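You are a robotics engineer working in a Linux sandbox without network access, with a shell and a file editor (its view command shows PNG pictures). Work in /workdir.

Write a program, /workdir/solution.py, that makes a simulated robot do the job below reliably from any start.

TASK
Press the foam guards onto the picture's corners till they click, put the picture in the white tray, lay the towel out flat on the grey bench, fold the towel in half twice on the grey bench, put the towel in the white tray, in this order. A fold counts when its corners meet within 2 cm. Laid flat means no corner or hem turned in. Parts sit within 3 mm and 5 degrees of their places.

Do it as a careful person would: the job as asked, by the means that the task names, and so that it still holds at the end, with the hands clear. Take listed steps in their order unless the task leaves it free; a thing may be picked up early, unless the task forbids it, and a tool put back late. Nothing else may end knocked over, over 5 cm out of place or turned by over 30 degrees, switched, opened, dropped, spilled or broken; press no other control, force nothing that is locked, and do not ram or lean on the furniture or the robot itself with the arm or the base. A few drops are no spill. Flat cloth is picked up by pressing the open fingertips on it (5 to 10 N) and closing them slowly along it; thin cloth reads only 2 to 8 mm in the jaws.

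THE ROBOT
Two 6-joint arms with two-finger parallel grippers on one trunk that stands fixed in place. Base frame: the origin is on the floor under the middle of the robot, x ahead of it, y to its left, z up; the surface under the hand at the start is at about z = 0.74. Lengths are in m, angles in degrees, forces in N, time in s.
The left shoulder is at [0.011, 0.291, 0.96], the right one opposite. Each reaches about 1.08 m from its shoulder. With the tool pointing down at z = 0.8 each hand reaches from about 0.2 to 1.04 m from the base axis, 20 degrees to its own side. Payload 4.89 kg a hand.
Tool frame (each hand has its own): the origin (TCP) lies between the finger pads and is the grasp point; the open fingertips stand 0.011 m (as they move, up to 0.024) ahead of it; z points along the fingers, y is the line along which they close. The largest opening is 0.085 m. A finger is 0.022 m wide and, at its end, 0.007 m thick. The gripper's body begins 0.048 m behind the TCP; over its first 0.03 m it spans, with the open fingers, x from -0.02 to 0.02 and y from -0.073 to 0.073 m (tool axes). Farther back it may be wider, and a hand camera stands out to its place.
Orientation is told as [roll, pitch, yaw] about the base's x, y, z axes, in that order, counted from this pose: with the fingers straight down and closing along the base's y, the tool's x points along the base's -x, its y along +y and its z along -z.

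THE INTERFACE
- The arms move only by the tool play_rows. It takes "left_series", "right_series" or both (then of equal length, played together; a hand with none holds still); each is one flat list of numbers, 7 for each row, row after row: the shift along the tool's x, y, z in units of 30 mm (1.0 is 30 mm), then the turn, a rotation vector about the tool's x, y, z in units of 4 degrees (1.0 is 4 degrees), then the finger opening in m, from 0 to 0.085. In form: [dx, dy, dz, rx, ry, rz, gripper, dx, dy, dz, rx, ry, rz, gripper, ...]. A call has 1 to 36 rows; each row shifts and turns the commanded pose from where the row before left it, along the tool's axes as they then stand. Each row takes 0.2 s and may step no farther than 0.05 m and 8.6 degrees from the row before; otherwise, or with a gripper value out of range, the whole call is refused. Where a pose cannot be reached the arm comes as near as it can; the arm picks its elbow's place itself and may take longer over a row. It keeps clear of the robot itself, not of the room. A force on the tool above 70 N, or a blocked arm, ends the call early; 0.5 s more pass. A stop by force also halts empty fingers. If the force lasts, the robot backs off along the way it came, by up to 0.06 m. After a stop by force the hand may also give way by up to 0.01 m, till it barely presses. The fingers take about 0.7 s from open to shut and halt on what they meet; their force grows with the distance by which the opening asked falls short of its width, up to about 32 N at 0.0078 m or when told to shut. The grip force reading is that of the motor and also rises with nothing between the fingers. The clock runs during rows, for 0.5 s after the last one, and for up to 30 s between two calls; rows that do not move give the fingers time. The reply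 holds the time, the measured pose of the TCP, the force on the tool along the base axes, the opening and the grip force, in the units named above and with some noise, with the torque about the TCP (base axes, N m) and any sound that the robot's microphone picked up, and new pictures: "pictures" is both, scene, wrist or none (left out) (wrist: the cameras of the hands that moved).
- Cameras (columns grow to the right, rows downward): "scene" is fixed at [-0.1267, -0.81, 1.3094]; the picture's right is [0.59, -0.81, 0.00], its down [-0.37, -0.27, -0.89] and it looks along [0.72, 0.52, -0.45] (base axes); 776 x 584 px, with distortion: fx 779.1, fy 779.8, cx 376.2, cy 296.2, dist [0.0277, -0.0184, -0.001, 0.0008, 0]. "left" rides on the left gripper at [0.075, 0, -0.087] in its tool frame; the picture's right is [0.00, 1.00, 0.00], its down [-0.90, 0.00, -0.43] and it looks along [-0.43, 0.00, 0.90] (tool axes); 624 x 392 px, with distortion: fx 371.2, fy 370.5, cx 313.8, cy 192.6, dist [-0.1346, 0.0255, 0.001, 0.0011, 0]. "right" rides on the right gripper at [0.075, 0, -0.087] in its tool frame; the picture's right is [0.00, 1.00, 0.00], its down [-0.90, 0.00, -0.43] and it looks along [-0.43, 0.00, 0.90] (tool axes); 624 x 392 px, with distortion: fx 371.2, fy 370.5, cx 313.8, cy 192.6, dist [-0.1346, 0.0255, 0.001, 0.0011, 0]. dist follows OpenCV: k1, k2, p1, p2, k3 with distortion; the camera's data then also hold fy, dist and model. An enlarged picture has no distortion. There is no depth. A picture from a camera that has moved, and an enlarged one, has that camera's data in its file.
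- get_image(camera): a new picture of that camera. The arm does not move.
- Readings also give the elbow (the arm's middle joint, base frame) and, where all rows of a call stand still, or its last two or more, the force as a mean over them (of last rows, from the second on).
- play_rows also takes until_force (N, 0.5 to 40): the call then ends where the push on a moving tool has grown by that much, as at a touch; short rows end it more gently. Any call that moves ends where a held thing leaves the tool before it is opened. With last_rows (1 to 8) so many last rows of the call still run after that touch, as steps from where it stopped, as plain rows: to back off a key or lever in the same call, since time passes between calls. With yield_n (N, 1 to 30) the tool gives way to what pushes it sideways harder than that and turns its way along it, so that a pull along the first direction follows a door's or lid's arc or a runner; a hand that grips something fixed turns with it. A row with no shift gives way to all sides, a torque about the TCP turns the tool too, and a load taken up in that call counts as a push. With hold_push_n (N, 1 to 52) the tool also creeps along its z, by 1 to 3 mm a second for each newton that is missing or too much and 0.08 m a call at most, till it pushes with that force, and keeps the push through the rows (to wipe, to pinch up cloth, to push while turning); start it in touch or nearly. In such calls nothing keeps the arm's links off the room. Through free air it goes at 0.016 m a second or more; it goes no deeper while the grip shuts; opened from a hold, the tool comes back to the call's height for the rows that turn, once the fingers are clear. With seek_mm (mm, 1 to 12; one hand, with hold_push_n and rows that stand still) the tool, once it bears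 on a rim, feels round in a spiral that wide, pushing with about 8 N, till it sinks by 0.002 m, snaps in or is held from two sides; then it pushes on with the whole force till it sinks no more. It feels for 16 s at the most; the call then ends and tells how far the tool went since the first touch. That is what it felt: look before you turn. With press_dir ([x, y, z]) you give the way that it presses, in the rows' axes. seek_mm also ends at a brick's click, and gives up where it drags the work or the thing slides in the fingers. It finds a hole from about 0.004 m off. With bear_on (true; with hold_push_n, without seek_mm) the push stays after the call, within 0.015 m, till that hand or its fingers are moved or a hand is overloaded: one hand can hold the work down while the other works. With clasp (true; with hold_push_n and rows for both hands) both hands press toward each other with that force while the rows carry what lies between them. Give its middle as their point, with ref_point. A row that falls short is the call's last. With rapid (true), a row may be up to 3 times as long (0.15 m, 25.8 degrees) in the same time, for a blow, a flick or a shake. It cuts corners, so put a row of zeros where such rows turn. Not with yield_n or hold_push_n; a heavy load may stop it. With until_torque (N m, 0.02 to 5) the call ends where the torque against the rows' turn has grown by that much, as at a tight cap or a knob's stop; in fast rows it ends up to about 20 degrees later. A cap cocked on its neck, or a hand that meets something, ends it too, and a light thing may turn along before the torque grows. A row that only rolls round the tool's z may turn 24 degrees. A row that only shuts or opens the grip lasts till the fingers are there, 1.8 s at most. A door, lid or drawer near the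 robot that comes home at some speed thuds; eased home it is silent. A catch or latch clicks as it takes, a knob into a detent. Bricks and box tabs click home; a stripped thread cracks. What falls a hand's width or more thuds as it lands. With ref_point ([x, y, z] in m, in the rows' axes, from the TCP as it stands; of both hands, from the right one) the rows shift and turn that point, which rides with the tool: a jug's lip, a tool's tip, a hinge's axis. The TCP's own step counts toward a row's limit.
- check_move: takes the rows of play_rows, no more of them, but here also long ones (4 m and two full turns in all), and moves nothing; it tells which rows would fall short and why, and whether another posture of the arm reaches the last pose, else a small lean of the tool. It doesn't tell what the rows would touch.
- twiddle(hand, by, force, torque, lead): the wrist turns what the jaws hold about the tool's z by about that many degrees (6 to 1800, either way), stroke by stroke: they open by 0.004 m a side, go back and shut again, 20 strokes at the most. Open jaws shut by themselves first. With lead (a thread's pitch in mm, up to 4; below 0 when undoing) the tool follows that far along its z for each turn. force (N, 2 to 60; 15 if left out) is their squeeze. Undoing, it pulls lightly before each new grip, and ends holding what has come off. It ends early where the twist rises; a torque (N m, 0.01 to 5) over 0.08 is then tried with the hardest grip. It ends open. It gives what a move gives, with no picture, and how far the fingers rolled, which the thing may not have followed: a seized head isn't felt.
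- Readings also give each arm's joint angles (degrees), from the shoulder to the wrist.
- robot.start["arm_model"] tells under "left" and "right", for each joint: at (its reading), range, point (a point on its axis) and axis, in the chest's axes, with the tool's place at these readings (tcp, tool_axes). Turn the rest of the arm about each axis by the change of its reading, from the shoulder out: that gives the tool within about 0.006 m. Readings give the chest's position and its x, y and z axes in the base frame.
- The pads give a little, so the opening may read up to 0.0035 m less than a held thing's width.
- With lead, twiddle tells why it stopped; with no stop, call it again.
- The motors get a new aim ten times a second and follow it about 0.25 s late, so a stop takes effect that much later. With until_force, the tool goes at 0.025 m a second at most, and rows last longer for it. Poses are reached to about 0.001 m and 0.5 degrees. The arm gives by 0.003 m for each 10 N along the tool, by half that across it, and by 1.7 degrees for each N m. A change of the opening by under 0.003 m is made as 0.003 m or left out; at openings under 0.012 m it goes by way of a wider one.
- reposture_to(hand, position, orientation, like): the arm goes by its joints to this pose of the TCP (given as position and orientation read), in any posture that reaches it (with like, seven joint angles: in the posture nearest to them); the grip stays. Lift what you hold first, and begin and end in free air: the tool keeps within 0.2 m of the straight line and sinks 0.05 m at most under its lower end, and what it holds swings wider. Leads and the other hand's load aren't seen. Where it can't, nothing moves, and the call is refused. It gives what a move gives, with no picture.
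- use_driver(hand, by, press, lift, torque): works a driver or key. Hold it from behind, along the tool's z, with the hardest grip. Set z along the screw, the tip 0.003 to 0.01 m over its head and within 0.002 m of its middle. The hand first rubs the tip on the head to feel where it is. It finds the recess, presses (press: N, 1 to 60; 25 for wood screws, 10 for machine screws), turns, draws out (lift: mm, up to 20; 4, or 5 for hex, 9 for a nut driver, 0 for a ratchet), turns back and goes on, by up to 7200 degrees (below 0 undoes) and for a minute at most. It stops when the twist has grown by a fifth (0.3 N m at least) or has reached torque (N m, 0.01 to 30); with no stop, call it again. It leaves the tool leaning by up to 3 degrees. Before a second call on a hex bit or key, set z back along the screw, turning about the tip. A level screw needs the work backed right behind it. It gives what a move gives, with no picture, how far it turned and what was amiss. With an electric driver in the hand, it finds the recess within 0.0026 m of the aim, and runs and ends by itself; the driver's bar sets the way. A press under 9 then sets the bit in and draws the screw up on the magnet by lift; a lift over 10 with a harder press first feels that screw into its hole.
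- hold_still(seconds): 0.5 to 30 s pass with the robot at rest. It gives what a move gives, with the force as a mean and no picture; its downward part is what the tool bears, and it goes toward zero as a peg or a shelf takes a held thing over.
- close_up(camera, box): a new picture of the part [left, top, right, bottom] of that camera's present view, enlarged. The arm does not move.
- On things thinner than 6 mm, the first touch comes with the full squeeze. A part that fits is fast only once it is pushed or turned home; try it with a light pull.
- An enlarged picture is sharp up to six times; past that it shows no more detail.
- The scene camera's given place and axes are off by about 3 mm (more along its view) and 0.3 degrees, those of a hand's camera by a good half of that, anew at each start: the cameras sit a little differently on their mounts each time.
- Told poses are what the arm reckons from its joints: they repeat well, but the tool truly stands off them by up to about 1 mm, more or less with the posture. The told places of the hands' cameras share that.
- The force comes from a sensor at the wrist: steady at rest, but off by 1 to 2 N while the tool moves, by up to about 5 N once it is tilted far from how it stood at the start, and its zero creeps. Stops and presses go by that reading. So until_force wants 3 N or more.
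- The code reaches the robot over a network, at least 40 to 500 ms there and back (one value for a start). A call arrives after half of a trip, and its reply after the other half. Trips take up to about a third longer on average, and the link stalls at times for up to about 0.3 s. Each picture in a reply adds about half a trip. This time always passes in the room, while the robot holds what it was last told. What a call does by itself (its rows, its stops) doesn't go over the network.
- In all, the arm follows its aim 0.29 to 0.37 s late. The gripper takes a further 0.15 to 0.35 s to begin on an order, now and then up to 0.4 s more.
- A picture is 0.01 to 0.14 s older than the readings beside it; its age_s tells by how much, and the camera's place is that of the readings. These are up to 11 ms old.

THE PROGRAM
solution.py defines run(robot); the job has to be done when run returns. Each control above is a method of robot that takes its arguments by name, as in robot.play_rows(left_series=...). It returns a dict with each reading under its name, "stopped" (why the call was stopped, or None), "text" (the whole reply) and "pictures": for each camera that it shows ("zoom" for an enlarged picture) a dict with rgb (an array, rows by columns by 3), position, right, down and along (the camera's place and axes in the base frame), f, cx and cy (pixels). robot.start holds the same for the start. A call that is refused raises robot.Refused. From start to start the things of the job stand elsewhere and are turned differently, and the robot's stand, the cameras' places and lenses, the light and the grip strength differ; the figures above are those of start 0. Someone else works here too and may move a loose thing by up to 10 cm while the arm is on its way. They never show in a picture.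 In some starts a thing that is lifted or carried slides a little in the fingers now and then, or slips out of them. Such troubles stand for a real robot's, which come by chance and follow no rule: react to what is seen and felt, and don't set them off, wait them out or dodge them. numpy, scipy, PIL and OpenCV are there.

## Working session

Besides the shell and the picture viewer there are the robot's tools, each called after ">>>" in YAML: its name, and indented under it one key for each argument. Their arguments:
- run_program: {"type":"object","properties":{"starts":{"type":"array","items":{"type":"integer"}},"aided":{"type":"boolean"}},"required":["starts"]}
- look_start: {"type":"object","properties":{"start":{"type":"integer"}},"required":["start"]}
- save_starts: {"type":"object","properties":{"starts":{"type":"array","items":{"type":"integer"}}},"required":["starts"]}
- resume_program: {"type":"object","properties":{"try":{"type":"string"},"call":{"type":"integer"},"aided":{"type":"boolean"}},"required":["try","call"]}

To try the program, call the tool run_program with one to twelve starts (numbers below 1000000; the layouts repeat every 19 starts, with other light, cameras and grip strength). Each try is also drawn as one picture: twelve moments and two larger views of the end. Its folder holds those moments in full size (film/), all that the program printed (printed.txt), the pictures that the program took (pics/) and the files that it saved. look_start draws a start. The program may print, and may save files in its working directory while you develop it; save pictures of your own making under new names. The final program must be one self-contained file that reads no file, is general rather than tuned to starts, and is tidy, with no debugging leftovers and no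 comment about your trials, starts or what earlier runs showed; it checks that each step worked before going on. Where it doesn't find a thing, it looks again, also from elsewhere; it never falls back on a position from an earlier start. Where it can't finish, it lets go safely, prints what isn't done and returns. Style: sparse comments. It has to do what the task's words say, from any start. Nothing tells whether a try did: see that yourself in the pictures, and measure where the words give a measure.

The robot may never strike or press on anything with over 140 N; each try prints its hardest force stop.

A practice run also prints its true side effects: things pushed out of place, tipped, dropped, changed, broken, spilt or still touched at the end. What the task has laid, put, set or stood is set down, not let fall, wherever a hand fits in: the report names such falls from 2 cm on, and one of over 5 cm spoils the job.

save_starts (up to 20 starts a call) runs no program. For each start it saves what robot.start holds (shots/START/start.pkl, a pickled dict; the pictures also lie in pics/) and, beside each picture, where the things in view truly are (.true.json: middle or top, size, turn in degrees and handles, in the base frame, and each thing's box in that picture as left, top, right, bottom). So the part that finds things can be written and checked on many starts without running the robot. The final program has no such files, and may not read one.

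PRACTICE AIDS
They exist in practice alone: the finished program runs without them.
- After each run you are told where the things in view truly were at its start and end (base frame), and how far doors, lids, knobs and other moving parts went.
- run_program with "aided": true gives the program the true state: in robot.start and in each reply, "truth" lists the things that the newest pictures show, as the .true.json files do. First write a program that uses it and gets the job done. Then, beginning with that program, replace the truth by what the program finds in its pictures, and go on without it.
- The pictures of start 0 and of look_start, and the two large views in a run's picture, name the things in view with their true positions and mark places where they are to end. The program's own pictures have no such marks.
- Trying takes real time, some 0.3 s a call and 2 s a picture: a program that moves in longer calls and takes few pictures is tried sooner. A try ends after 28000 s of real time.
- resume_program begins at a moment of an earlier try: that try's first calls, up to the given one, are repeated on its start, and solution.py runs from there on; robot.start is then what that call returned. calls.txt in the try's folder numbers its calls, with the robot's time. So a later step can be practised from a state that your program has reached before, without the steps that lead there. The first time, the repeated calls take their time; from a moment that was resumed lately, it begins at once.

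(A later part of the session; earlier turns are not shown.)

```bash
cd /workdir; cat dev/see.py dev/things.py dev/cloth.py dev/scout.py
```

```text
EITHER, AROUND, BODY = range(3)


def ramp(x, low, high):
    return np.clip((x - low) / (high - low), 0, 1).astype(np.float32)


def oblong(a, b):
    return np.array([[a, b], [-a, b], [-a, -b], [a, -b]]) / 2


def place(pose, points, z=0.0):
    """Points of a thing at pose (x, y, yaw) in the base frame."""
    points = np.asarray(points, float)
    return at(pose, 0) + points[..., :1] * heading(pose[2]) + points[..., 1:2] * heading(pose[2] + 90) + np.multiply.outer(z, UP)


def local(pose, P):
    return (np.asarray(P, float)[..., :2] - pose[:2]) @ np.array([heading(pose[2])[:2], heading(pose[2] + 90)[:2]]).T


def tip_lead(gap):
    """How far the fingertips stand ahead of the TCP."""
    return 0.011 + 0.05715 * (math.sqrt(1 - ((gap / 2 - 0.0049) / 0.05715) ** 2) - 0.753)


class View:
    """A hand camera's picture with its colours sorted out."""

    def __init__(self, pic, tool, gap, white=None, mount=np.zeros(6)):
        self.rgb = np.ascontiguousarray(pic['rgb'][..., :3]).astype(np.uint8)
        self.c = np.array(pic['position'], float)
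        u, _, vt = np.linalg.svd(np.array([pic['right'], pic['down'], pic['along']], float))
        self.c += mount[:3] @ u @ vt
        self.A = Rot.from_rotvec(-mount[3:]).as_matrix() @ u @ vt
        self.K = np.array([[pic['f'], 0, pic['cx']], [0, pic.get('fy', pic['f']), pic['cy']], [0, 0, 1.0]])
        self.dist = np.array(pic['dist'] if pic.get('dist') is not None else [0.0] * 5, float)
        self.free = self.beside_fingers(tool, gap)
        soft = cv2.GaussianBlur(self.rgb.astype(np.float32), (0, 0), 0.8) + 4
        self.white = self.bench_colour(soft) if white is None else white
        r, g, b = cv2.split(soft / self.white.astype(np.float32))
        rg, gb = np.log(r / g), np.log(g / b)
        self.light = (r + g + b) / 3
        self.warm = rg + gb
        self.cool = b - r
        self.rusty = ramp(rg, -0.08, 0.3)
        self.red = ramp(rg - gb, 0.2, 0.4)
        self.blue = ramp(self.cool, 0.4, 0.6) * ramp(self.warm, -0.4, -0.6)
        self.brown = ramp(rg, 0.05, 0.2) * (1 - self.red) * ramp(gb, 0.5, 0.4)
        self.grey = ramp(np.hypot(rg, gb), 0.2, 0.12) * ramp(self.light, 0.5, 0.72)
        near = cv2.GaussianBlur(self.red, (0, 0), 10) + 1e-4
        self.cream = ramp(self.light * near / (cv2.GaussianBlur(r * self.red, (0, 0), 10) + 2e-4), 0.88, 1.06) * (1 - self.red)
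        self.dark = -self.light
        self.slate = np.maximum(ramp(self.light, 0.75, 0.6) * ramp(rg, 0.06, 0.0), self.blue)
        self.line = ramp(cv2.morphologyEx(np.log(self.light), cv2.MORPH_TOPHAT, np.ones((7, 7))), 0.02, 0.14)
        self.bare = self.free * (cv2.morphologyEx(self.red, cv2.MORPH_CLOSE, np.ones((15, 15))) < 0.5)
        self.plain = self.bare * (cv2.dilate(self.blue, np.ones((5, 5))) < 0.5)

    def beside_fingers(self, tool, gap):
        p, R = tool
        free = np.ones(self.rgb.shape[:2], np.float32)
        tip, y = tip_lead(gap), gap / 2
        pad = [(0.013, y - 0.001, tip + 0.002), (0.013, y + 0.010, tip + 0.002), (0.013, y - 0.001, tip - 0.04), (0.013, y + 0.017, tip - 0.04)]
        link = [(0.016, y - 0.001, tip - 0.036), (0.016, y + 0.027, tip - 0.03), (0.02, 0.012 + y / 3, -0.035), (0.02, 0.045 + y * 0.7, -0.035)]
        for side in (1, -1):
            for part in (pad, link):
                uv = self.project(p + np.array([(s * a, side * b, c) for a, b, c in part for s in (1, -1)]) @ R.T, clip=False)
                cv2.fillConvexPoly(free, cv2.convexHull(np.int32(uv.round())), 0)
        return free

    def bench_colour(self, soft):
        px = soft[self.free > 0][::7]
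        px = px[px.mean(1) > np.percentile(px.mean(1), 35)]
        tint = np.log(px[:, :2] / px[:, 1:])
        count, xs, ys = np.histogram2d(*tint.T, bins=50, range=[[-0.2, 0.3]] * 2)
        i, j = np.unravel_index(np.argmax(cv2.GaussianBlur(count, (0, 0), 2)), count.shape)
        return np.median(px[np.hypot(tint[:, 0] - xs[i], tint[:, 1] - ys[j]) < 0.05], 0)

    def project(self, P, clip=True):
        q = (np.asarray(P, float) - self.c) @ self.A.T
        z = np.maximum(q[..., 2], 1e-6)
        x, y = q[..., 0] / z, q[..., 1] / z
        r2 = x * x + y * y
        k1, k2, p1, p2, k3 = self.dist
        off = ((q[..., 2] < 0.01) | (r2 > 1.6)) & clip
        r2 = np.minimum(r2, 1.6)
        k = 1 + r2 * (k1 + r2 * (k2 + r2 * k3))
        u = (x * k + 2 * p1 * x * y + p2 * (r2 + 2 * x * x)) * self.K[0, 0] + self.K[0, 2]
        v = (y * k + p1 * (r2 + 2 * y * y) + 2 * p2 * x * y) * self.K[1, 1] + self.K[1, 2]
        return np.stack([np.where(off, -1e4, u), np.where(off, -1e4, v)], -1)

    def sample(self, P, layer):
        uv = self.project(P).astype(np.float32)
        return cv2.remap(getattr(self, layer), uv[..., 0], uv[..., 1], cv2.INTER_LINEAR)


class Chart:
    """A level sheet at height z on which views are drawn; rows run along x, columns along y."""

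    def __init__(self, views, centre, half, res, z):
        self.views, self.res, self.z = views, res, z
        half = np.broadcast_to(half, 2)
        self.origin = np.asarray(centre, float)[:2] - half
        self.P = self.point(np.moveaxis(np.indices(np.int32(2 * half / res) + 1), 0, -1))

    def point(self, ij):
        xy = self.origin + np.asarray(ij, float) * self.res
        return np.concatenate([xy, np.full(xy.shape[:-1] + (1,), self.z)], -1)

    def pixels(self, P):
        return np.int32(np.round((np.asarray(P, float)[..., :2] - self.origin) / self.res))[..., ::-1].copy()

    def draw(self, layer, where='free'):
        total, seen = 0, 0
        for view in self.views:
            w = (view.sample(self.P, where) > 0.99) * ((view.c[2] - self.z) / np.linalg.norm(self.P - view.c, axis=-1)) ** 8
            total, seen = total + w * view.sample(self.P, layer), seen + w
        return (total / np.maximum(seen, 1e-9)).astype(np.float32), (seen > 0).astype(np.float32)


def search(chart, image, seen, shape, yaws, count=1):
    """The poses at which the shape's body stands out most from its surround, each with its contrast.
    A shape is a list of outlines, the outermost first, each labelled BODY, AROUND or EITHER."""
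    n = int(np.linalg.norm(shape[0][0], axis=1).max() / chart.res) + 1
    best, best_yaw = np.full(image.shape, -9.0, np.float32), np.zeros(image.shape)
    for yaw in yaws:
        stencil = np.zeros((2 * n + 1, 2 * n + 1), np.uint8)
        for outline, label in shape:
            ij = place((0, 0, yaw), outline)[:, 1::-1] / chart.res + n
            cv2.fillPoly(stencil, [np.int32(ij * 16)], label, shift=4)
        means, share = [], 1.0
        for label in (BODY, AROUND):
            k = np.float32(stencil == label)
            k /= k.sum()
            part = np.maximum(cv2.filter2D(seen, -1, k, borderType=cv2.BORDER_CONSTANT), 1e-3)
            means.append(cv2.filter2D(image * seen, -1, k, borderType=cv2.BORDER_CONSTANT) / part)
            share = share * np.minimum(part / 0.75, 1)
        score = (means[0] - means[1]) * share
        best_yaw[score > best] = yaw
        best = np.maximum(best, score)
    found = []
    for _ in range(count):
        ij = np.unravel_index(np.argmax(best), best.shape)
        found.append((np.array([*chart.point(ij)[:2], best_yaw[ij]]), float(best[ij])))
        best[np.linalg.norm(chart.P - chart.P[ij], axis=-1) < 0.6 * np.ptp(shape[1][0], axis=0).min()] = -9
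    return found


def refine(views, layer, pose, edges, reaches, least, where='free'):
    """Fits the pose to the steps down in a layer across edges (from, to, top z, foot z; the thing on their left).
    Gives the pose and the share of the edges in sight that agree."""
    points, normals, heights = [], [], []
    for a, b, top, foot in edges:
        a, b = np.array(a, float), np.array(b, float)
        for t in np.linspace(0, 1, int(np.linalg.norm(b - a) / 0.002) + 2):
            points.append(a + t * (b - a))
            normals.append(unit([b[1] - a[1], a[0] - b[0]]))
            heights.append((top, foot))
    points, normals, heights = np.array(points), np.array(normals), np.array(heights)
    pose, agree = np.array(pose, float), 0.0
    for reach in reaches:
        n = place((0, 0, pose[2]), normals)
        offsets = np.linspace(-1, 1, 41) * (reach + 0.002)
        k = max(1, round(0.0012 / (offsets[1] - offsets[0])))
        rows, misses, weights, shown = [], [], [], 0
        for view in views:
            facing = np.sum((view.c - place(pose, points)) * n, 1) > 0
            P = place(pose, points, np.where(facing, heights[:, 1], heights[:, 0]))
            lines = P[:, None] + offsets[:, None] * n[:, None]
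            profile = cv2.GaussianBlur(view.sample(lines, layer), (2 * k + 1, 1), 0)
            step = profile[:, :-2 * k] - profile[:, 2 * k:]
            peak = np.maximum(step - 0.7 * step.max(1, keepdims=True), 0) + 1e-9
            peak *= np.abs(np.arange(step.shape[1]) - step.argmax(1)[:, None]) <= 2 * k
            clear = view.sample(lines, where).min(1) > 0.99
            shown += clear.sum()
            arm = P - at(pose, 0)
            rows.append(np.c_[n[:, :2], arm[:, 0] * n[:, 1] - arm[:, 1] * n[:, 0]])
            misses.append(peak @ offsets[k:-k] / (peak.sum(1) + 1e-12))
            weights.append(clear * ramp(step.max(1), least / 2, least * 1.5))
        J, miss, weight = np.vstack(rows), np.concatenate(misses), np.concatenate(weights)
        change = np.zeros(3)
        for scale in (reach, reach / 2, reach / 4, reach / 4):
            w = weight / (1 + ((miss - J @ change) / scale) ** 2) ** 2
            change = np.linalg.solve(J.T @ (J * w[:, None]) + np.diag([0.3, 0.3, 0.0003]), J.T @ (w * miss))
        pose += [change[0], change[1], math.degrees(change[2])]
        agree = np.sum((weight > 0.5) & (np.abs(miss - J @ change) < 0.6 * reach)) / max(shown, 0.3 * len(points))
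    return pose, agree
BENCH = 0.74
BOARD_TOP, BOARD_SIZE = BENCH + 0.014, (0.22, 0.34)
TRAY_FLOOR, TRAY_RIM, TRAY_SIZE = BENCH + 0.004, BENCH + 0.055, (0.23, 0.29)
FRAME_SIZE, FRAME_HEIGHT, BAR, GLASS = (0.17, 0.13), 0.02, 0.018, 0.006
GUARD_HEIGHT, GUARD_CAP, GUARD_GRIP = 0.019, 0.008, 0.0105
GUARD_TOPS = np.array([BOARD_TOP, BENCH, BOARD_TOP + FRAME_HEIGHT]) + GUARD_HEIGHT
GUARD = np.array([[-24, -24], [24, -24], [24, 5], [5, 5], [5, 24], [-24, 24]]) / 1000


def sides(outline, top, foot, trim):
    edges = []
    for a, b in zip(outline, np.roll(outline, -1, 0)):
        edges.append((a + unit(b - a) * trim, b - unit(b - a) * trim, top, foot))
    return edges


def rings(size, *bands):
    return [(oblong(size[0] + 2 * out, size[1] + 2 * out), label) for out, label in bands]


def fit_frame(views, pose, foot=BOARD_TOP):
    top = foot + FRAME_HEIGHT
    outer = sides(oblong(*FRAME_SIZE), top, foot, 0.036)
    inner = sides(oblong(FRAME_SIZE[0] - 2 * BAR, FRAME_SIZE[1] - 2 * BAR)[::-1], top, top - 0.005, 0.003)
    pose, agree = refine(views, 'rusty', pose, outer + inner, (0.006, 0.004), 0.15, 'plain')
    return refine(views, 'rusty', pose, outer, (0.002, 0.002), 0.15, 'plain')[0], agree


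def find_frame(views, centre, half, foot=BOARD_TOP):
    chart = Chart(views, centre, half, 0.003, foot + 0.016)
    shape = rings(FRAME_SIZE, (0.012, AROUND), (0, BODY), (-BAR, AROUND))
    (pose, score), = search(chart, *chart.draw('brown', 'plain'), shape, np.arange(0, 180, 3.0))
    pose, agree = fit_frame(views, pose, foot)
    return pose if score > 0.3 and agree > 0.45 else None


def fit_guard(views, pose, top, reaches=(0.005, 0.003, 0.0015), squash=(1, 1)):
    edges = sides(GUARD * squash, top, top - GUARD_HEIGHT, 0.002)
    for k in (1, 4):
        a, b = edges[k][:2]
        edges[k] = (a + unit(b - a) * 0.006, b - unit(b - a) * 0.006, top, top - GUARD_CAP)
    return refine(views, 'cool', pose, edges, reaches, 0.1)


def find_guards(views, centre, half, top):
    chart = Chart(views, centre, half, 0.002, top - 0.004)
    found = search(chart, *chart.draw('blue'), [(oblong(0.06, 0.06), AROUND), (GUARD, BODY)], np.arange(0, 360, 9.0), 6)
    fits = [fit_guard(views, pose, top) for pose, score in found if score > 0.45]
    return [pose for pose, agree in fits if agree > 0.55]


def find_board(views, centre, half, front=0):
    chart = Chart(views, centre, half, 0.004, BOARD_TOP)
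    slate, seen = chart.draw('slate', 'bare')
    a, b = BOARD_SIZE
    shape = rings(BOARD_SIZE, (0.016, AROUND), (-0.004, BODY), (-0.02, EITHER))
    (pose, score), = search(chart, slate, seen * (chart.P[..., 0] > front), shape, np.arange(0, 180, 3.0))
    pose, _ = refine(views, 'dark', pose, sides(oblong(a - 0.007, b - 0.007), BOARD_TOP, BOARD_TOP, 0.01), (0.012, 0.006, 0.004), 0.08, 'bare')
    return pose if score > 0.25 else None


def find_tray(views, centre, half):
    """The tray is known by the thin bright line of its rim."""
    shape = rings(TRAY_SIZE, (0.024, AROUND), (0.008, EITHER), (0.001, BODY), (-0.005, EITHER), (-0.012, AROUND), (-0.03, EITHER))
    chart = Chart(views, centre, half, 0.004, TRAY_RIM)
    line, seen = chart.draw('line', 'bare')
    (pose, score), = search(chart, cv2.dilate(line, np.ones((3, 3))), seen, shape, np.arange(0, 180, 3.0))
    pose, agree = refine(views, 'line', pose, sides(oblong(*TRAY_SIZE), TRAY_RIM, TRAY_RIM, 0.01), (0.008, 0.005), 0.1, 'bare')
    return pose if score > 0.35 and agree > 0.6 else None


def find_front(views):
    """The x of the bench's front edge."""
    chart = Chart(views, (0.45, -0.1), (0.4, 0.5), 0.004, BENCH)
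    grey, seen = chart.draw('grey')
    solid = cv2.erode(np.uint8((grey > 0.5) | (seen == 0)), np.ones((12, 5), np.uint8), anchor=(2, 0)) * seen
    first = solid.argmax(0)[solid.any(0)]
    return chart.point((np.percentile(first, 35), 0))[0] + 0.009 if len(first) > 50 else None
TOWEL_SIZE, LAYER = (0.295, 0.414), 0.0055
STRIPE, RED_BAND, SELVAGE = 0.0162, 0.0535, 0.0008


def disc(radius, res):
    return cv2.getStructuringElement(cv2.MORPH_ELLIPSE, (2 * round(radius / res) + 1,) * 2)


class Cloth:
    """The towel as seen from above: its mask, its cream stripes and its outline, which runs anticlockwise."""

    STEP = 0.002

    def __init__(self, views, centre, half, z):
        self.chart = chart = Chart(views, centre, half, 0.0015, z)
        red, self.seen = chart.draw('red')
        red = cv2.morphologyEx(np.uint8(red > 0.5), cv2.MORPH_OPEN, disc(0.003, chart.res))
        banded = cv2.morphologyEx(red, cv2.MORPH_CLOSE, disc(0.012, chart.res))
        count, labels, stats, _ = cv2.connectedComponentsWithStats(banded)
        self.found = count > 1 and stats[1:, 4].max() * chart.res ** 2 > 0.008
        if not self.found:
            return
        self.red = red * (labels == 1 + np.argmax(stats[1:, 4]))
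        self.cream = self.adjoining(chart.draw('cream')[0] > 0.5, chart.draw('light')[0], banded)
        whole = cv2.morphologyEx(self.red | self.cream, cv2.MORPH_CLOSE, disc(0.0045, chart.res))
        whole = cv2.morphologyEx(whole, cv2.MORPH_OPEN, disc(0.003, chart.res))
        contour = max(cv2.findContours(whole, cv2.RETR_EXTERNAL, cv2.CHAIN_APPROX_NONE)[0], key=cv2.contourArea)
        self.mask = cv2.drawContours(np.zeros_like(whole), [contour], -1, 1, -1)
        self.cream *= self.mask
        self.area = self.mask.sum() * chart.res ** 2
        self.centre = chart.P[self.mask > 0].mean(0)
        hidden = chart.point(contour[cv2.erode(self.seen, np.ones((7, 7)), borderValue=0)[contour[:, 0, 1], contour[:, 0, 0]] == 0, 0, ::-1])
        self.hidden = hidden[len(hidden) // 2] if len(hidden) > 3 else None
        ring = gaussian_filter1d(chart.point(contour[:, 0, ::-1]), 1.2, axis=0, mode='wrap')
        if np.cross(ring, np.roll(ring, -1, 0))[:, 2].sum() < 0:
            ring = ring[::-1]
        run = np.r_[0, np.cumsum(np.linalg.norm(np.diff(ring, axis=0), axis=1))]
        self.outline = np.stack([np.interp(np.arange(0, run[-1], self.STEP), run, c) for c in ring.T], 1)

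    def adjoining(self, pale, light, banded):
        """The pale cells between red bands, or next to one and lighter than the bench beyond."""
        cells, nearest = distance_transform_edt(self.red == 0, return_indices=True)
        way = (np.indices(pale.shape) - nearest) / np.maximum(cells, 1)
        beyond = map_coordinates(light, nearest + way * 0.026 / self.chart.res, order=0, mode='nearest')
        pale = pale & ((banded > 0) | (light > 1.07 * beyond)) & (cells * self.chart.res < STRIPE + 0.005)
        return np.uint8(pale & pale[tuple(np.int32(np.round(nearest + way * np.minimum(cells, 4))))] & (self.red == 0))

    def share(self, mask, P, radius):
        near = (np.linalg.norm(self.chart.P - at(P, self.chart.z), axis=-1) < radius) & (self.mask > 0)
        return mask[near].mean() if near.any() else 0.0

    def along(self, i, start, end):
        steps = np.arange(round(abs(start) / self.STEP), round(abs(end) / self.STEP) + 1) * int(np.sign(end))
        return self.outline[(i + steps) % len(self.outline)]

    def tips(self):
        """Where the outline is pointed: index, angle, and the ways along the outline forward and back."""
        k = round(0.03 / self.STEP)
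        ahead, behind = np.roll(self.outline, -k, 0) - self.outline, np.roll(self.outline, k, 0) - self.outline
        angle = np.degrees(np.arctan2(np.cross(ahead, behind)[:, 2], np.sum(ahead * behind, 1))) % 360
        peaks = (angle == minimum_filter1d(angle, 2 * k + 1, mode='wrap')) & (angle < 145)
        return [(i, angle[i], unit(ahead[i]), unit(behind[i])) for i in np.flatnonzero(peaks)]

    def hems(self):
        """Pairs of pinches (spot, way along the hem) that may be the two ends of a short hem, the likeliest first."""
        tips, pairs = self.tips(), []
        pale = [self.share(self.cream, self.outline[tip[0]], 0.034) for tip in tips]
        for (a, first), (b, second) in itertools.permutations(enumerate(tips), 2):
            p, q = self.outline[first[0]], self.outline[second[0]]
            span, way = apart(p, q), (second[0] - first[0]) % len(self.outline) * self.STEP
            if not 0.11 < span < 0.45 or way > len(self.outline) * self.STEP / 2:
                continue
            cost = sum(max(tip[1] - 95, 0) / 30 + abs(tip[1] - 90) / 100 for tip in (first, second))
            cost += max(0.2 - span, 0) / 0.04 + 2 * (span > 0.315) + max(way - 0.32, 0) / 0.1
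            striped = min(pale[a], pale[b]) > 0.3 and span > 0.26
            cost += 0.6 if striped else min(pale[a] * 10, 1.5) + min(pale[b] * 10, 1.5)
            pinches = []
            for tip, spot, along, side in ((first, p, first[2], 1), (second, q, second[3], -1)):
                pinches.append((spot + 0.027 * turn(UP, side * min(tip[1] / 2, 28)) @ along, along))
            pairs.append((cost, pinches))
        return [pinches for _, pinches in sorted(pairs, key=lambda pair: pair[0])]

    def corners(self):
        """The outline's four corners (near right, far right, far left, near left), and how much of each is missing."""
        found, missing = [], []
        yaw = wrap(cv2.minAreaRect(np.float32(self.outline[:, :2]))[2], 90)
        for slant in (-135, -45, 45, 135):
            i = np.argmax(self.outline @ heading(yaw + slant))
            lines = []
            for sign in (1, -1):
                dx, dy, x, y = cv2.fitLine(np.float32(self.along(i, sign * 0.008, sign * 0.05)[:, :2]), cv2.DIST_HUBER, 0.001, 1e-4, 1e-4)[:, 0]
                inward = np.array([-dy, dx]) * np.sign(np.array([-dy, dx]) @ (self.centre[:2] - (x, y)))
                lines.append((inward, inward @ (x, y) + SELVAGE))
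            (n, c), (m, d) = lines
            square = abs(n @ m) < 0.45
            corner = at(np.linalg.solve([n, m], [c, d]), self.chart.z) if square else self.outline[i]
            found.append(corner)
            missing.append(apart(corner, self.outline[i]) if square else 0.03)
        return np.array(found), np.array(missing)

    def flat(self):
        """The corners if the towel lies square and open, with no corner or hem turned in."""
        corners, missing = self.corners()
        lengths = np.array([apart(corners[k], corners[k - 1]) for k in range(4)])
        error = lengths - np.tile(TOWEL_SIZE, 2)
        log('flat?', 'area %.4f' % self.area, (error * 1000).round(), (missing * 1000).round(), mm(corners[:, None] - own()[np.linalg.norm(corners[:, None] - own(), axis=-1).argmin(1)][:, None]), towel_fact())  #D
        return corners if self.area > 0.117 and missing.max() < 0.0065 and -0.016 < error.min() and error.max() < 0.012 else None
def eye(P, rise, yaw, slant=0.0):
    """The tool pose from which the hand's camera sees P clear of the fingers, from that much higher."""
    R = down(yaw, 17.5 - slant)
    return P + rise * (UP - math.tan(math.radians(slant)) * heading(yaw)) - R @ LENS, R, OPEN


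class Scout(Rig):
    """Adds looking with the hands' cameras."""

    def __init__(self, robot):
        super().__init__(robot)
        self.white = dict.fromkeys(HANDS)
        self.mount = {h: np.zeros(6) for h in HANDS}

    def view(self, h):
        if h not in (self.last.get('pictures') or {}):
            self.move(h, (), pictures='wrist')
        view = View(self.last['pictures'][h], self.measured(h), self.gap(h), self.white[h], self.mount[h])
        self.white[h] = view.white
        return view

    def look(self, h, P, rise, yaw=None, slant=0):
        if yaw is None:
            yaw = lean_and_yaw(self.rot[h])[1]
            yaw = yaw if self.ease(h, eye(P, rise, yaw, slant)) >= 0 else bearing(P - BASE[h])
        ways = sorted(itertools.product((0, 12, 24, 36), range(-150, 181, 30)), key=lambda w: w[0] + abs(w[1]) / 4)
        poses = [eye(P, rise, yaw + swing, slant + lean) for lean, swing in ways]
        pose = next((p for p in poses if p[0][0] < 0.92 and self.ease(h, p) >= 0), None)
        goals = {h: pose or max(poses, key=lambda p: self.ease(h, p))}
        if apart(self.pos[OTHER[h]], P) < min(0.4, apart(PARK[OTHER[h]][0], P) - 0.02):
            goals[OTHER[h]] = PARK[OTHER[h]]
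        self.travel(goals, height=0.86, pictures='wrist')
        return self.view(h)

    def calibrate(self, h, guards, top):
        """Finds how the camera sits on its mount from the guards' apparent shifts between views."""
        middle, yaw = at(np.mean(guards, 0), top), wrap(lean_and_yaw(self.rot[h])[1], 90)
        rows, spots = [], []
        for swing, rise in ((0, 0.2), (90, 0.28), (170, 0.2), (-90, 0.2)):
            view = self.look(h, middle, rise, yaw + swing * SIDE[h])
            for k, guard in enumerate(guards):
                pose, agree = fit_guard([view], guard, top, (0.008, 0.005, 0.003, 0.0015))
                if agree > 0.7:
                    ray = at(pose, top) - view.c
                    flat = (np.eye(3) - np.outer(ray, UP) / ray[2])[:2]
                    rows.append(np.c_[-flat @ view.A.T, -flat @ np.cross(view.A, ray).T, np.kron(np.eye(len(guards))[k], np.eye(2))])
                    spots.append(pose[:2] - guard[:2])
        if len(rows) >= 6:
            J, shift = np.vstack(rows), np.concatenate(spots)
            doubt = np.r_[0.002, 0.002, 0.003, [0.003] * 3, [0.1] * 2 * len(guards)]
            weight = np.ones(len(shift))
            for _ in range(4):
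                fit = np.linalg.solve(J.T @ (J * weight[:, None]) + np.diag((0.0004 / doubt) ** 2), J.T @ (weight * shift))
                weight = 1 / (1 + ((shift - J @ fit) / 0.001) ** 2)
            self.mount[h] += fit[:6]
            log('mount', h, len(rows), (fit[:6] * 1000).round(1), 'rms %.2f' % (1000 * np.std(shift - J @ fit)), [miss(self, 'corner guard', g + [*fit[6 + 2 * k:8 + 2 * k], 0], 360) for k, g in enumerate(guards)])  #D
```

```bash
cd /workdir; cat dev/rigid.py
```

```text
class Unfinished(Exception):
    pass


def seat(frame, k):
    """The pose of a guard on the frame's corner k."""
    corner = -(oblong(*FRAME_SIZE) - oblong(0.037, 0.037))[k]
    return np.array([*place(frame, corner)[:2], frame[2] + 90 * k])


def beyond(pose, size, P):
    """How far points lie outside an oblong thing."""
    return (np.abs(local(pose, P)) - np.array(size) / 2).max(-1)


def bar_grips(frame):
    """Tool poses over the middles of the frame's long bars."""
    return [(place(frame, (0, side * (FRAME_SIZE[1] - BAR) / 2), 0.8), down(frame[2] + flip)) for side in (1, -1) for flip in (0, 180)]


class Packer(Scout):
    """The steps with the board, the guards and the picture."""

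    def overlook(self, x, slant, spread=0.0):
        self.travel({h: eye(np.array([x, (0.285 + spread) * SIDE[h] - 0.135, BENCH]), 0.54, 0, slant) for h in HANDS}, pictures='wrist')
        return [self.view(h) for h in HANDS]

    def survey(self):
        """Finds the bench's front edge first, since the shelf over the bench limits the later views."""
        views = []
        for x, spread in ((0.36, 0), (0.4, 0.12)):
            views += self.overlook(x, -2, spread)
            front = find_front(views)
            if front is not None:
                break
        else:
            raise Unfinished('the bench was not found')
        self.front = front
        for depth, slant, spread in ((0.42, 18, 0), (0.25, 8, 0.12), (0.5, 26, 0.2)):
            views += self.overlook(front + depth, slant, spread)
            self.tray = find_tray(views, (0.6, -0.45), (0.4, 0.45))
            self.frame = find_frame(views, (0.6, 0.05), (0.4, 0.5))
            self.board = None if self.frame is None else find_board(views, self.frame, 0.3, front)
            self.towel = Cloth(views, (0.6, -0.1), (0.45, 0.45), BENCH + 0.01)
            if self.tray is not None and self.board is not None and self.towel.found:
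                self.plan_lane()
                log('survey', len(views), 'front %.3f' % front, fact(self, 'grey bench'), miss(self, 'white tray', self.tray), miss(self, 'picture', self.frame), miss(self, 'picture board', self.board))  #D
                return
        raise Unfinished('the board, the picture, the towel and the tray were not all found')

    def ground(self, p):
        """The height of what lies under p."""
        if beyond(self.tray, TRAY_SIZE, p) < 0:
            return TRAY_FLOOR
        return BOARD_TOP if beyond(self.board, BOARD_SIZE, p) < 0 else BENCH

    def locate_frame(self, h, aside=0.0):
        """Looks at the picture from above, or from that far toward the board's middle."""
        foot, yaw = self.ground(self.frame), lean_and_yaw(self.rot[h])[1]
        spot = at(self.frame, foot) + aside * unit(at(self.board - self.frame, 0))
        for rise, half, yaw in ((0.3, 0.14, yaw + wrap(self.frame[2] - yaw, 180)), (0.45, 0.3, 0), (0.5, 0.45, 90 * SIDE[h])):
            view = self.look(h, spot, rise, yaw)
            frame = find_frame([view], self.frame, half, foot)
            if frame is not None:
                frame[2] = self.frame[2] + wrap(frame[2] - self.frame[2], 180)
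                shifted, self.frame = apart(frame, self.frame) > 0.025, frame
                if shifted and foot == TRAY_FLOOR:
                    self.locate_tray()
                elif shifted:
                    self.locate_board(self.board)
                return self.locate_frame(h, aside) if shifted or self.ground(frame) != foot else view
        raise Unfinished('the picture was not found')

    def grip_frame(self, h, grip):
        """Takes the frame by a long bar; grip is an index into bar_grips."""
        (p, R), foot = bar_grips(self.frame)[grip], self.ground(self.frame)
        self.travel({h: (at(p, foot + 0.1), R, 0.034)}, pictures='wrist')
        frame, agree = fit_frame([self.view(h)], self.frame, foot)
        log('bar agree %.2f' % agree, miss(self, 'picture', frame))  #D
        if agree < 0.4:
            return False
        self.frame = frame
        p, R = bar_grips(frame)[grip]
        self.move(h, (at(p, foot + 0.052), R))
        self.move(h, (at(p, foot + 0.021),), until_force=4)
        if self.pos[h][2] < foot + 0.037:
            self.move(h, (self.pos[h] + 0.002 * UP,), (None, None, 0.0))
            if abs(self.gap(h) - BAR) < 0.004:
                return True
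        self.move(h, (None, None, 0.034), (at(p, foot + 0.1),))
        return False

    def plan_lane(self):
        """Chooses the strip of bench for the towel: beside the tray and in reach of both hands."""
        self.near = max(0.40, self.front + 0.035)
        tray_side = place(self.tray, oblong(*TRAY_SIZE))[:, 1].max()
        self.lane = max(tray_side + 0.228, 0.595 - math.sqrt(max(0.885 ** 2 - (self.near + 0.155) ** 2, 0)))

    def board_shift(self, clearing):
        """The slide of the board that brings the guards' work, or else the picture, in easy reach, and may free the lane."""
        def cost(shift):
            work = [apart(p + shift, BASE['left']) for p in place(self.board, oblong(0.133, 0.25))]
            far = min(apart(p + shift, BASE['right']) for p, _ in bar_grips(self.frame)) if clearing else max(work)
            overhang = self.front + 0.09 - self.board[0] - shift[0]
            return abs(shift[0]) + np.maximum((far - 0.87, (0.325 - min(work)) * (not clearing), overhang), 0) @ (10, 5, 20)

        self.plan_lane()
        aside = max(0, self.lane + 0.20 - place(self.board, oblong(*BOARD_SIZE))[:, 1].min()) * clearing
        return min((aside * Y + dx * X for dx in np.arange(-20, 21) / 100), key=cost)

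    def slide_board(self, clearing):
        """Slides the board by the picture, which sits between its stops."""
        h = 'left'
        for _ in range(5):
            shift = self.board_shift(clearing)
            if np.linalg.norm(shift) < 0.015 or self.ground(self.frame) != BOARD_TOP:
                return
            grips = bar_grips(self.frame)
            grip = min(range(4), key=lambda k: apart(grips[k][0], self.board) + 1e-4 * abs(wrap(lean_and_yaw(grips[k][1])[1]))
                       - 20 * min(self.ease(h, grips[k], (grips[k][0] + shift, grips[k][1])), 0))
            if self.grip_frame(h, grip):
                self.home = self.board if self.home is None else self.home
                start = self.pos[h].copy()
                self.move(h, (start + shift[1] * Y - 0.001 * UP,), (start + shift - 0.001 * UP,), step=0.013)
                moved = at(self.pos[h] - start, 0)
                self.frame, self.board = self.frame + moved, self.board + moved
                self.move(h, (None, None, 0.034), (at(self.pos[h], 0.86),))
            self.locate_board(self.board)
            self.locate_frame(h)
            log('pulled', shift.round(3), 'lane %.3f %.3f' % (self.near, self.lane), miss(self, 'picture board', self.board), miss(self, 'picture', self.frame))  #D
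        raise Unfinished('the board could not be slid out of the way')

    def locate_board(self, near):
        views = []
        for rise, yaw, half in ((0.42, 0, 0.3), (0.45, 60, 0.3), (0.5, -50, 0.45)):
            views.append(self.look('left', at(near, BOARD_TOP), rise, yaw))
            board = find_board(views, near, half, self.front)
            if board is not None and apart(board, near) > 0.05 and len(views) == 1:
                near = board
            elif board is not None:
                board[2] = self.board[2] + wrap(board[2] - self.board[2], 180)
                self.board = board
                return views
        raise Unfinished('the board was not found')

    def loose_guards(self, view):
        """Looks for guards that are on no corner yet; gives each with the height of its top and the view that shows it."""
        spot = at(2 * self.board - self.frame, BOARD_TOP)
        for rise, yaw in ((0, 0), (0.3, None), (0.4, 0), (0.4, 90), (0.5, -60)):
            if rise:
                view = self.look('left', spot if yaw is None else at(self.board, BOARD_TOP), rise, yaw)
            for top in GUARD_TOPS[:3 if rise else 1]:
                guards = [(guard, top, view) for guard in find_guards([view], spot, 0.14 + rise / 2, top)
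                          if all(apart(guard, seat(self.frame, k)) > 0.025 for k in self.clicked)]
                if guards:
                    return guards
        raise Unfinished('no loose guard was found')

    def fit_guards(self):
        """Each guard goes on the corner that matches its place among the four."""
        h = 'left'
        self.uncover()
        self.slide_board(clearing=False)
        guards = self.loose_guards(self.locate_frame(h, 0.04))
        self.calibrate(h, [guard for guard, _, _ in guards], guards[0][1])
        for _ in range(10):
            guards, plans = self.loose_guards(self.locate_frame(h, 0.04)), []
            log('frame', miss(self, 'picture', self.frame), 'loose', len(guards))  #D
            for n, side in itertools.product(range(len(guards)), (0, 1)):
                strays = {k: apart(guards[n][0], self.stock(k)) for k in {0, 1, 2, 3} - self.clicked}
                corners = sorted(strays, key=strays.get)
                way = self.path([{h: self.guard_grip(pose, side)} for pose in (guards[n][0], seat(self.frame, corners[0]))], 0.03)[h]
                plans.append((len(way) - 2000 * min(self.ease(h, *way[1:]), 0) + 100 * (strays[corners[0]] > 0.025), n, side, corners))
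            _, n, side, corners = min(plans)
            k = self.set_guard(corners, side) if self.take_guard(*guards[n], side) else None
            if k is not None and self.press_guard(k):
                self.clicked.add(k)
            if len(self.clicked) == 4:
                return
        raise Unfinished('not all guards clicked on')

    def stock(self, k):
        """The place on the board's free half that matches corner k."""
        return 2 * self.board - self.frame + 0.8 * (seat(self.frame, k) - self.frame)

    @staticmethod
    def guard_grip(pose, side, z=0.8):
        """The tool pose across a guard's full width, with the camera on its inner side."""
        return place(pose, np.roll((-0.007, 0), side), z), down(pose[2] + 180 + 90 * side)

    def take_guard(self, guard, top, overview, side):
        h, sight = 'left', at(guard, top) - overview.c
        self.travel({h: (*self.guard_grip(guard, side, max(top, GUARD_TOPS[0]) + 0.065), 0.062)}, height=0.84, pictures='wrist')
        view, fits = self.view(h), []
        for z in GUARD_TOPS:
            guess = at(overview.c + sight * (z - overview.c[2]) / sight[2], guard[2])
            pose, agree = fit_guard([view], guess, z, (0.007, 0.005, 0.003, 0.0015))
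            fits.append((agree - 40 * apart(pose, guess), z, pose))
        agree, top, guard = max(fits, key=lambda fit: fit[0])
        log('guard', [round(f[0], 2) for f in fits], miss(self, 'corner guard', guard, 360))  #D
        if agree < 0.4:
            return False
        p, R = self.guard_grip(guard, side, top + GUARD_GRIP)
        self.move(h, (p + 0.017 * UP, R))
        self.move(h, (p,), until_force=5)
        if not self.cut:
            self.move(h, (None, None, 0.0))
            log(' grip', self.gap(h), self.last[h + '_finger_force'], self.force(h), inhand(self, side))  #D
            if self.gap(h) > 0.02 and self.squeeze(h) > 8:
                return True
        self.move(h, (None, None, 0.062), (p + 0.06 * UP,))
        return False

    def see_held(self, side):
        """The held guard's pose, how far the TCP stands over its top, and how well the picture agrees.
        The camera sees it at a slant, so a shift along the line of sight is put down to its height in the jaws."""
        h = 'left'
        view, (p, R), over = self.view(h), self.measured(h), GUARD_GRIP
        held = at(p + 0.007 * R[:, 0], lean_and_yaw(R)[1] - 180 - 90 * side)
        squash = np.roll((1, min(self.gap(h) / 0.048, 1)), side)
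        for _ in range(3):
            pose, agree = fit_guard([view], held, p[2] - over, squash=squash)
            over += np.clip(at(pose - held, 0) @ R[:, 0] / 0.65, -0.005, 0.005)
        return pose, over, agree

    def set_guard(self, corners, side):
        """Carries the held guard low to the first of the corners that takes it and starts it on; gives that corner."""
        h, foot = 'left', self.ground(self.frame)
        level = foot + FRAME_HEIGHT + GUARD_HEIGHT
        for k in corners:
            p, R = self.guard_grip(seat(self.frame, k), side, level + GUARD_GRIP + 0.004)
            self.move(h, (at(self.pos[h], 0.819),), (at(p, 0.819), R), (p,), (), (), (), step=0.03, pictures='wrist')
            for attempt in range(4):
                if self.gap(h) < 0.02:
                    self.move(h, (at(self.pos[h], 0.86), None, OPEN))
                    return None
                squashed = self.gap(h) < 0.045
                held, over, agree = self.see_held(side)
                frame, fits = fit_frame([self.view(h)], self.frame, foot)
                log(' over', k, self.gap(h), 'agree %.2f %.2f' % (agree, fits), 'over %.1f' % (1000 * (over - GUARD_GRIP)), inhand(self, side), miss(self, 'corner guard', held, 360), 'seat', seatmiss(self.frame, k), seatmiss(frame, k))  #D
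                if agree < 0.4 or fits < 0.3 or apart(frame, self.frame) > 0.008 or squashed and attempt:
                    break
                goal, rest = seat(frame if attempt > 1 else self.frame, k), level + over
                spin = turn(UP, wrap(goal[2] - held[2]))
                p, R = at(goal, rest + 0.003) + spin @ at(self.pos[h] - held, 0), spin @ self.rot[h]
                self.move(h, (p, R), (), pictures='wrist' if squashed else 'none')
                if squashed:
                    continue
                self.heard = ''
                self.move(h, (at(p, rest - 0.0085),), step=0.003, until_force=6)
                log(' in %.1f' % (1000 * (rest - self.pos[h][2])), self.force(h), truemiss(k, self.frame))  #D
                if self.pos[h][2] > rest - 0.007:
                    self.move(h, (), (), (), hold_push_n=15, seek_mm=4)
                    log(' seek %.1f' % (1000 * (rest - self.measured(h)[0][2])), self.force(h), truemiss(k, self.frame))  #D
                if self.measured(h)[0][2] < rest - 0.005:
                    self.move(h, (None, None, 0.06), (at(self.pos[h], rest + 0.03),))
                    return k
                self.move(h, (p,), (), pictures='wrist')
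            if not squashed:
                break
        p, R = self.guard_grip(at(self.stock(k), seat(self.frame, k)[2]), side, 0.819)
        self.move(h, (at(self.pos[h], 0.819),), (p, R), step=0.03)
        self.move(h, (at(p, self.ground(p) + GUARD_HEIGHT + GUARD_GRIP - 0.004),), until_force=4)
        self.move(h, (None, None, 0.062), (at(p, 0.86),))
        return None

    def press_guard(self, k):
        """Presses a started guard home with shut fingers."""
        h, home = 'left', self.ground(self.frame) + FRAME_HEIGHT + GUARD_CAP + tip_lead(0)
        for spot in ((-0.005, -0.005), (0.006, -0.009), (-0.009, 0.006)):
            p = place(seat(self.frame, k), spot, home)
            self.move(h, (None, None, 0.0), (p + 0.03 * UP,), (p + 0.013 * UP,))
            self.move(h, (p - 0.004 * UP,), step=0.004, until_force=5)
            if self.pos[h][2] > home - 0.003:
                self.go({h: (), 'rows': 6}, hold_push_n=35)
            level = self.measured(h)[0][2] - home
            log(' press %.1f' % (1000 * level), 'snap' in self.heard, self.force(h))  #D
            self.move(h, (p + 0.03 * UP,))
            if 'snap' in self.heard and abs(level) < 0.003:
                return True
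            if level > 0.0075:
                break
        return False

    def watch_tray(self):
        """Checks with the left camera that the tray is still where it was; tells if it has moved."""
        self.travel({'left': eye(at(self.tray, TRAY_RIM), 0.4, -90, 45)}, pictures='wrist')
        tray = find_tray([self.view('left')], self.tray, 0.3)
        log('watch', None if tray is None else miss(self, 'white tray', tray))  #D
        if tray is None or apart(tray, self.tray) < 0.015:
            return False
        tray[2] = self.tray[2] + wrap(tray[2] - self.tray[2], 180)
        if self.ground(self.frame) == TRAY_FLOOR:
            self.frame = at(place(tray, local(self.tray, self.frame)), self.frame[2] + tray[2] - self.tray[2])
        self.tray = tray
        return True

    def locate_tray(self):
        views = []
        for rise, yaw in ((0.42, 0), (0.45, 70), (0.5, -50)):
            views.append(self.look('right', at(self.tray, TRAY_RIM), rise, yaw))
            tray = find_tray(views, self.tray, 0.33)
            if tray is not None:
                self.tray = tray
                return views
        raise Unfinished('the tray was not found')

    def box_picture(self):
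        h = 'right'
        for _ in range(4):
            self.locate_tray()
            self.locate_frame(h)
            foot = self.ground(self.frame)
            plans = []
            for grip, flip in itertools.product(range(4), (90, 270)):
                start, end = bar_grips(self.frame)[grip], bar_grips(self.tray + (0, 0, flip))[grip]
                rolls = arm_shape(h, *map(np.array, zip(start, end)))[1]
                ease = self.ease(h, start, end, (start[0] + 0.06 * UP, start[1]))
                plans.append((abs(rolls[1] - rolls[0]) + abs(rolls[0]) / 4 - 20000 * min(ease - 0.01, 0), grip, flip))
            _, grip, flip = min(plans)
            if not self.grip_frame(h, grip):
                continue
            lift = self.pos[h][2] - foot
            high = TRAY_RIM + 0.045 + lift
            p, R = bar_grips(self.tray + (0, 0, flip))[grip]
            self.move(h, (at(self.pos[h], high),), (at(p, high), R), step=0.03)
            log('carried', self.gap(h), self.force(h), fact(self, 'picture'))  #D
            if self.gap(h) > 0.01 and self.watch_tray():
                p, R = bar_grips(self.tray + (0, 0, flip))[grip]
                self.move(h, (at(p, high), R), step=0.03)
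            if self.gap(h) > 0.01:
                self.move(h, (at(p, TRAY_FLOOR + lift - 0.004),), until_force=5)
                if 0.003 < self.pos[h][2] - TRAY_FLOOR - lift < 0.04:
                    self.move(h, (at(p, TRAY_FLOOR + lift),), until_force=12)
            log('set down %.1f' % (1000 * (self.pos[h][2] - lift - TRAY_FLOOR)), self.force(h))  #D
            self.frame = self.tray + (*(self.pos[h] - p)[:2], flip)
            self.move(h, (None, None, 0.034), (), (at(self.pos[h], 0.86),))
            view = self.locate_frame(h)
            log('boxed', miss(self, 'picture', self.frame), fact(self, 'picture'))  #D
            if beyond(self.tray, TRAY_SIZE, place(self.frame, oblong(*FRAME_SIZE))).max() < 0:
                top, seats = TRAY_FLOOR + FRAME_HEIGHT + GUARD_CAP, [seat(self.frame, k) for k in range(4)]
                fits = [fit_guard([view], pose, top) for pose in seats]
                log('seats', [(round(agree, 2), round(1000 * apart(pose, goal), 1)) for (pose, agree), goal in zip(fits, seats)])  #D
                if any(agree < 0.4 or apart(pose, goal) > 0.004 for (pose, agree), goal in zip(fits, seats)):
                    print('A guard does not seem to sit on its corner.')
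                self.calibrate(h, seats, top)
                return
        raise Unfinished('the picture is not in the tray')

    def restore_board(self):
        """Pushes the board back to its place, along its own axes, with both fingertips on an edge."""
        h = 'left'
        for _ in range(8):
            if self.home is None:
                return
            self.locate_board(self.board)
            off, twist = local(self.board, self.home), wrap(self.home[2] - self.board[2], 180)
            log('restore', (off * 1000).round(), round(twist, 1), miss(self, 'picture board', self.board))  #D
            if np.linalg.norm(off) < 0.015 and abs(twist) < 8:
                return
            pushes = []
            for axis, share, flip in itertools.product((0, 1), (1, 0.7, 0.4), (0, 180)):
                yaw = self.board[2] + 90 * axis + 180 * (off[axis] < 0)
                shift, swing = max(abs(off[axis]) * share, 0.004), np.clip(twist, -15, 15)
                end = at(self.board, 0) + shift * heading(yaw)
                back, z = BOARD_SIZE[axis] / 2 + 0.011, BENCH + 0.005 + tip_lead(OPEN)
                first = (at(self.board, z) - (back + 0.018) * heading(yaw), down(yaw + flip))
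                last = (at(end, z) - back * heading(yaw + swing), down(yaw + swing + flip))
                rim = place((*end[:2], self.board[2]), oblong(*BOARD_SIZE) * np.array([1, 0.5, 0])[:, None, None])
                safe = (end[0] > min(self.front + 0.07, self.board[0]) and beyond(self.tray, TRAY_SIZE, rim).min() > 0.02
                        and end[0] < self.front + 0.68 and self.ease(h, first, last, (first[0] + 0.1 * UP, first[1])) >= 0)
                if safe:
                    pushes.append((shift - 1e-5 * abs(wrap(yaw + flip)), first, last, end))
            if not pushes:
                break
            _, first, last, end = max(pushes, key=lambda push: push[0])
            self.travel({h: (first[0] + 0.025 * UP, first[1], OPEN)}, height=0.84)
            self.move(h, (first[0],), until_force=5)
            if not self.cut:
                self.move(h, (first[0] + 0.018 * unit(last[0] - first[0]),), last, step=0.016)
                self.board = np.array([*end[:2], self.board[2]])
            self.move(h, (self.pos[h] - 0.008 * unit(last[0] - first[0]),), (at(self.pos[h], 0.86) - 0.008 * unit(last[0] - first[0]),))
        raise Unfinished('the board is not back in its place')
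```

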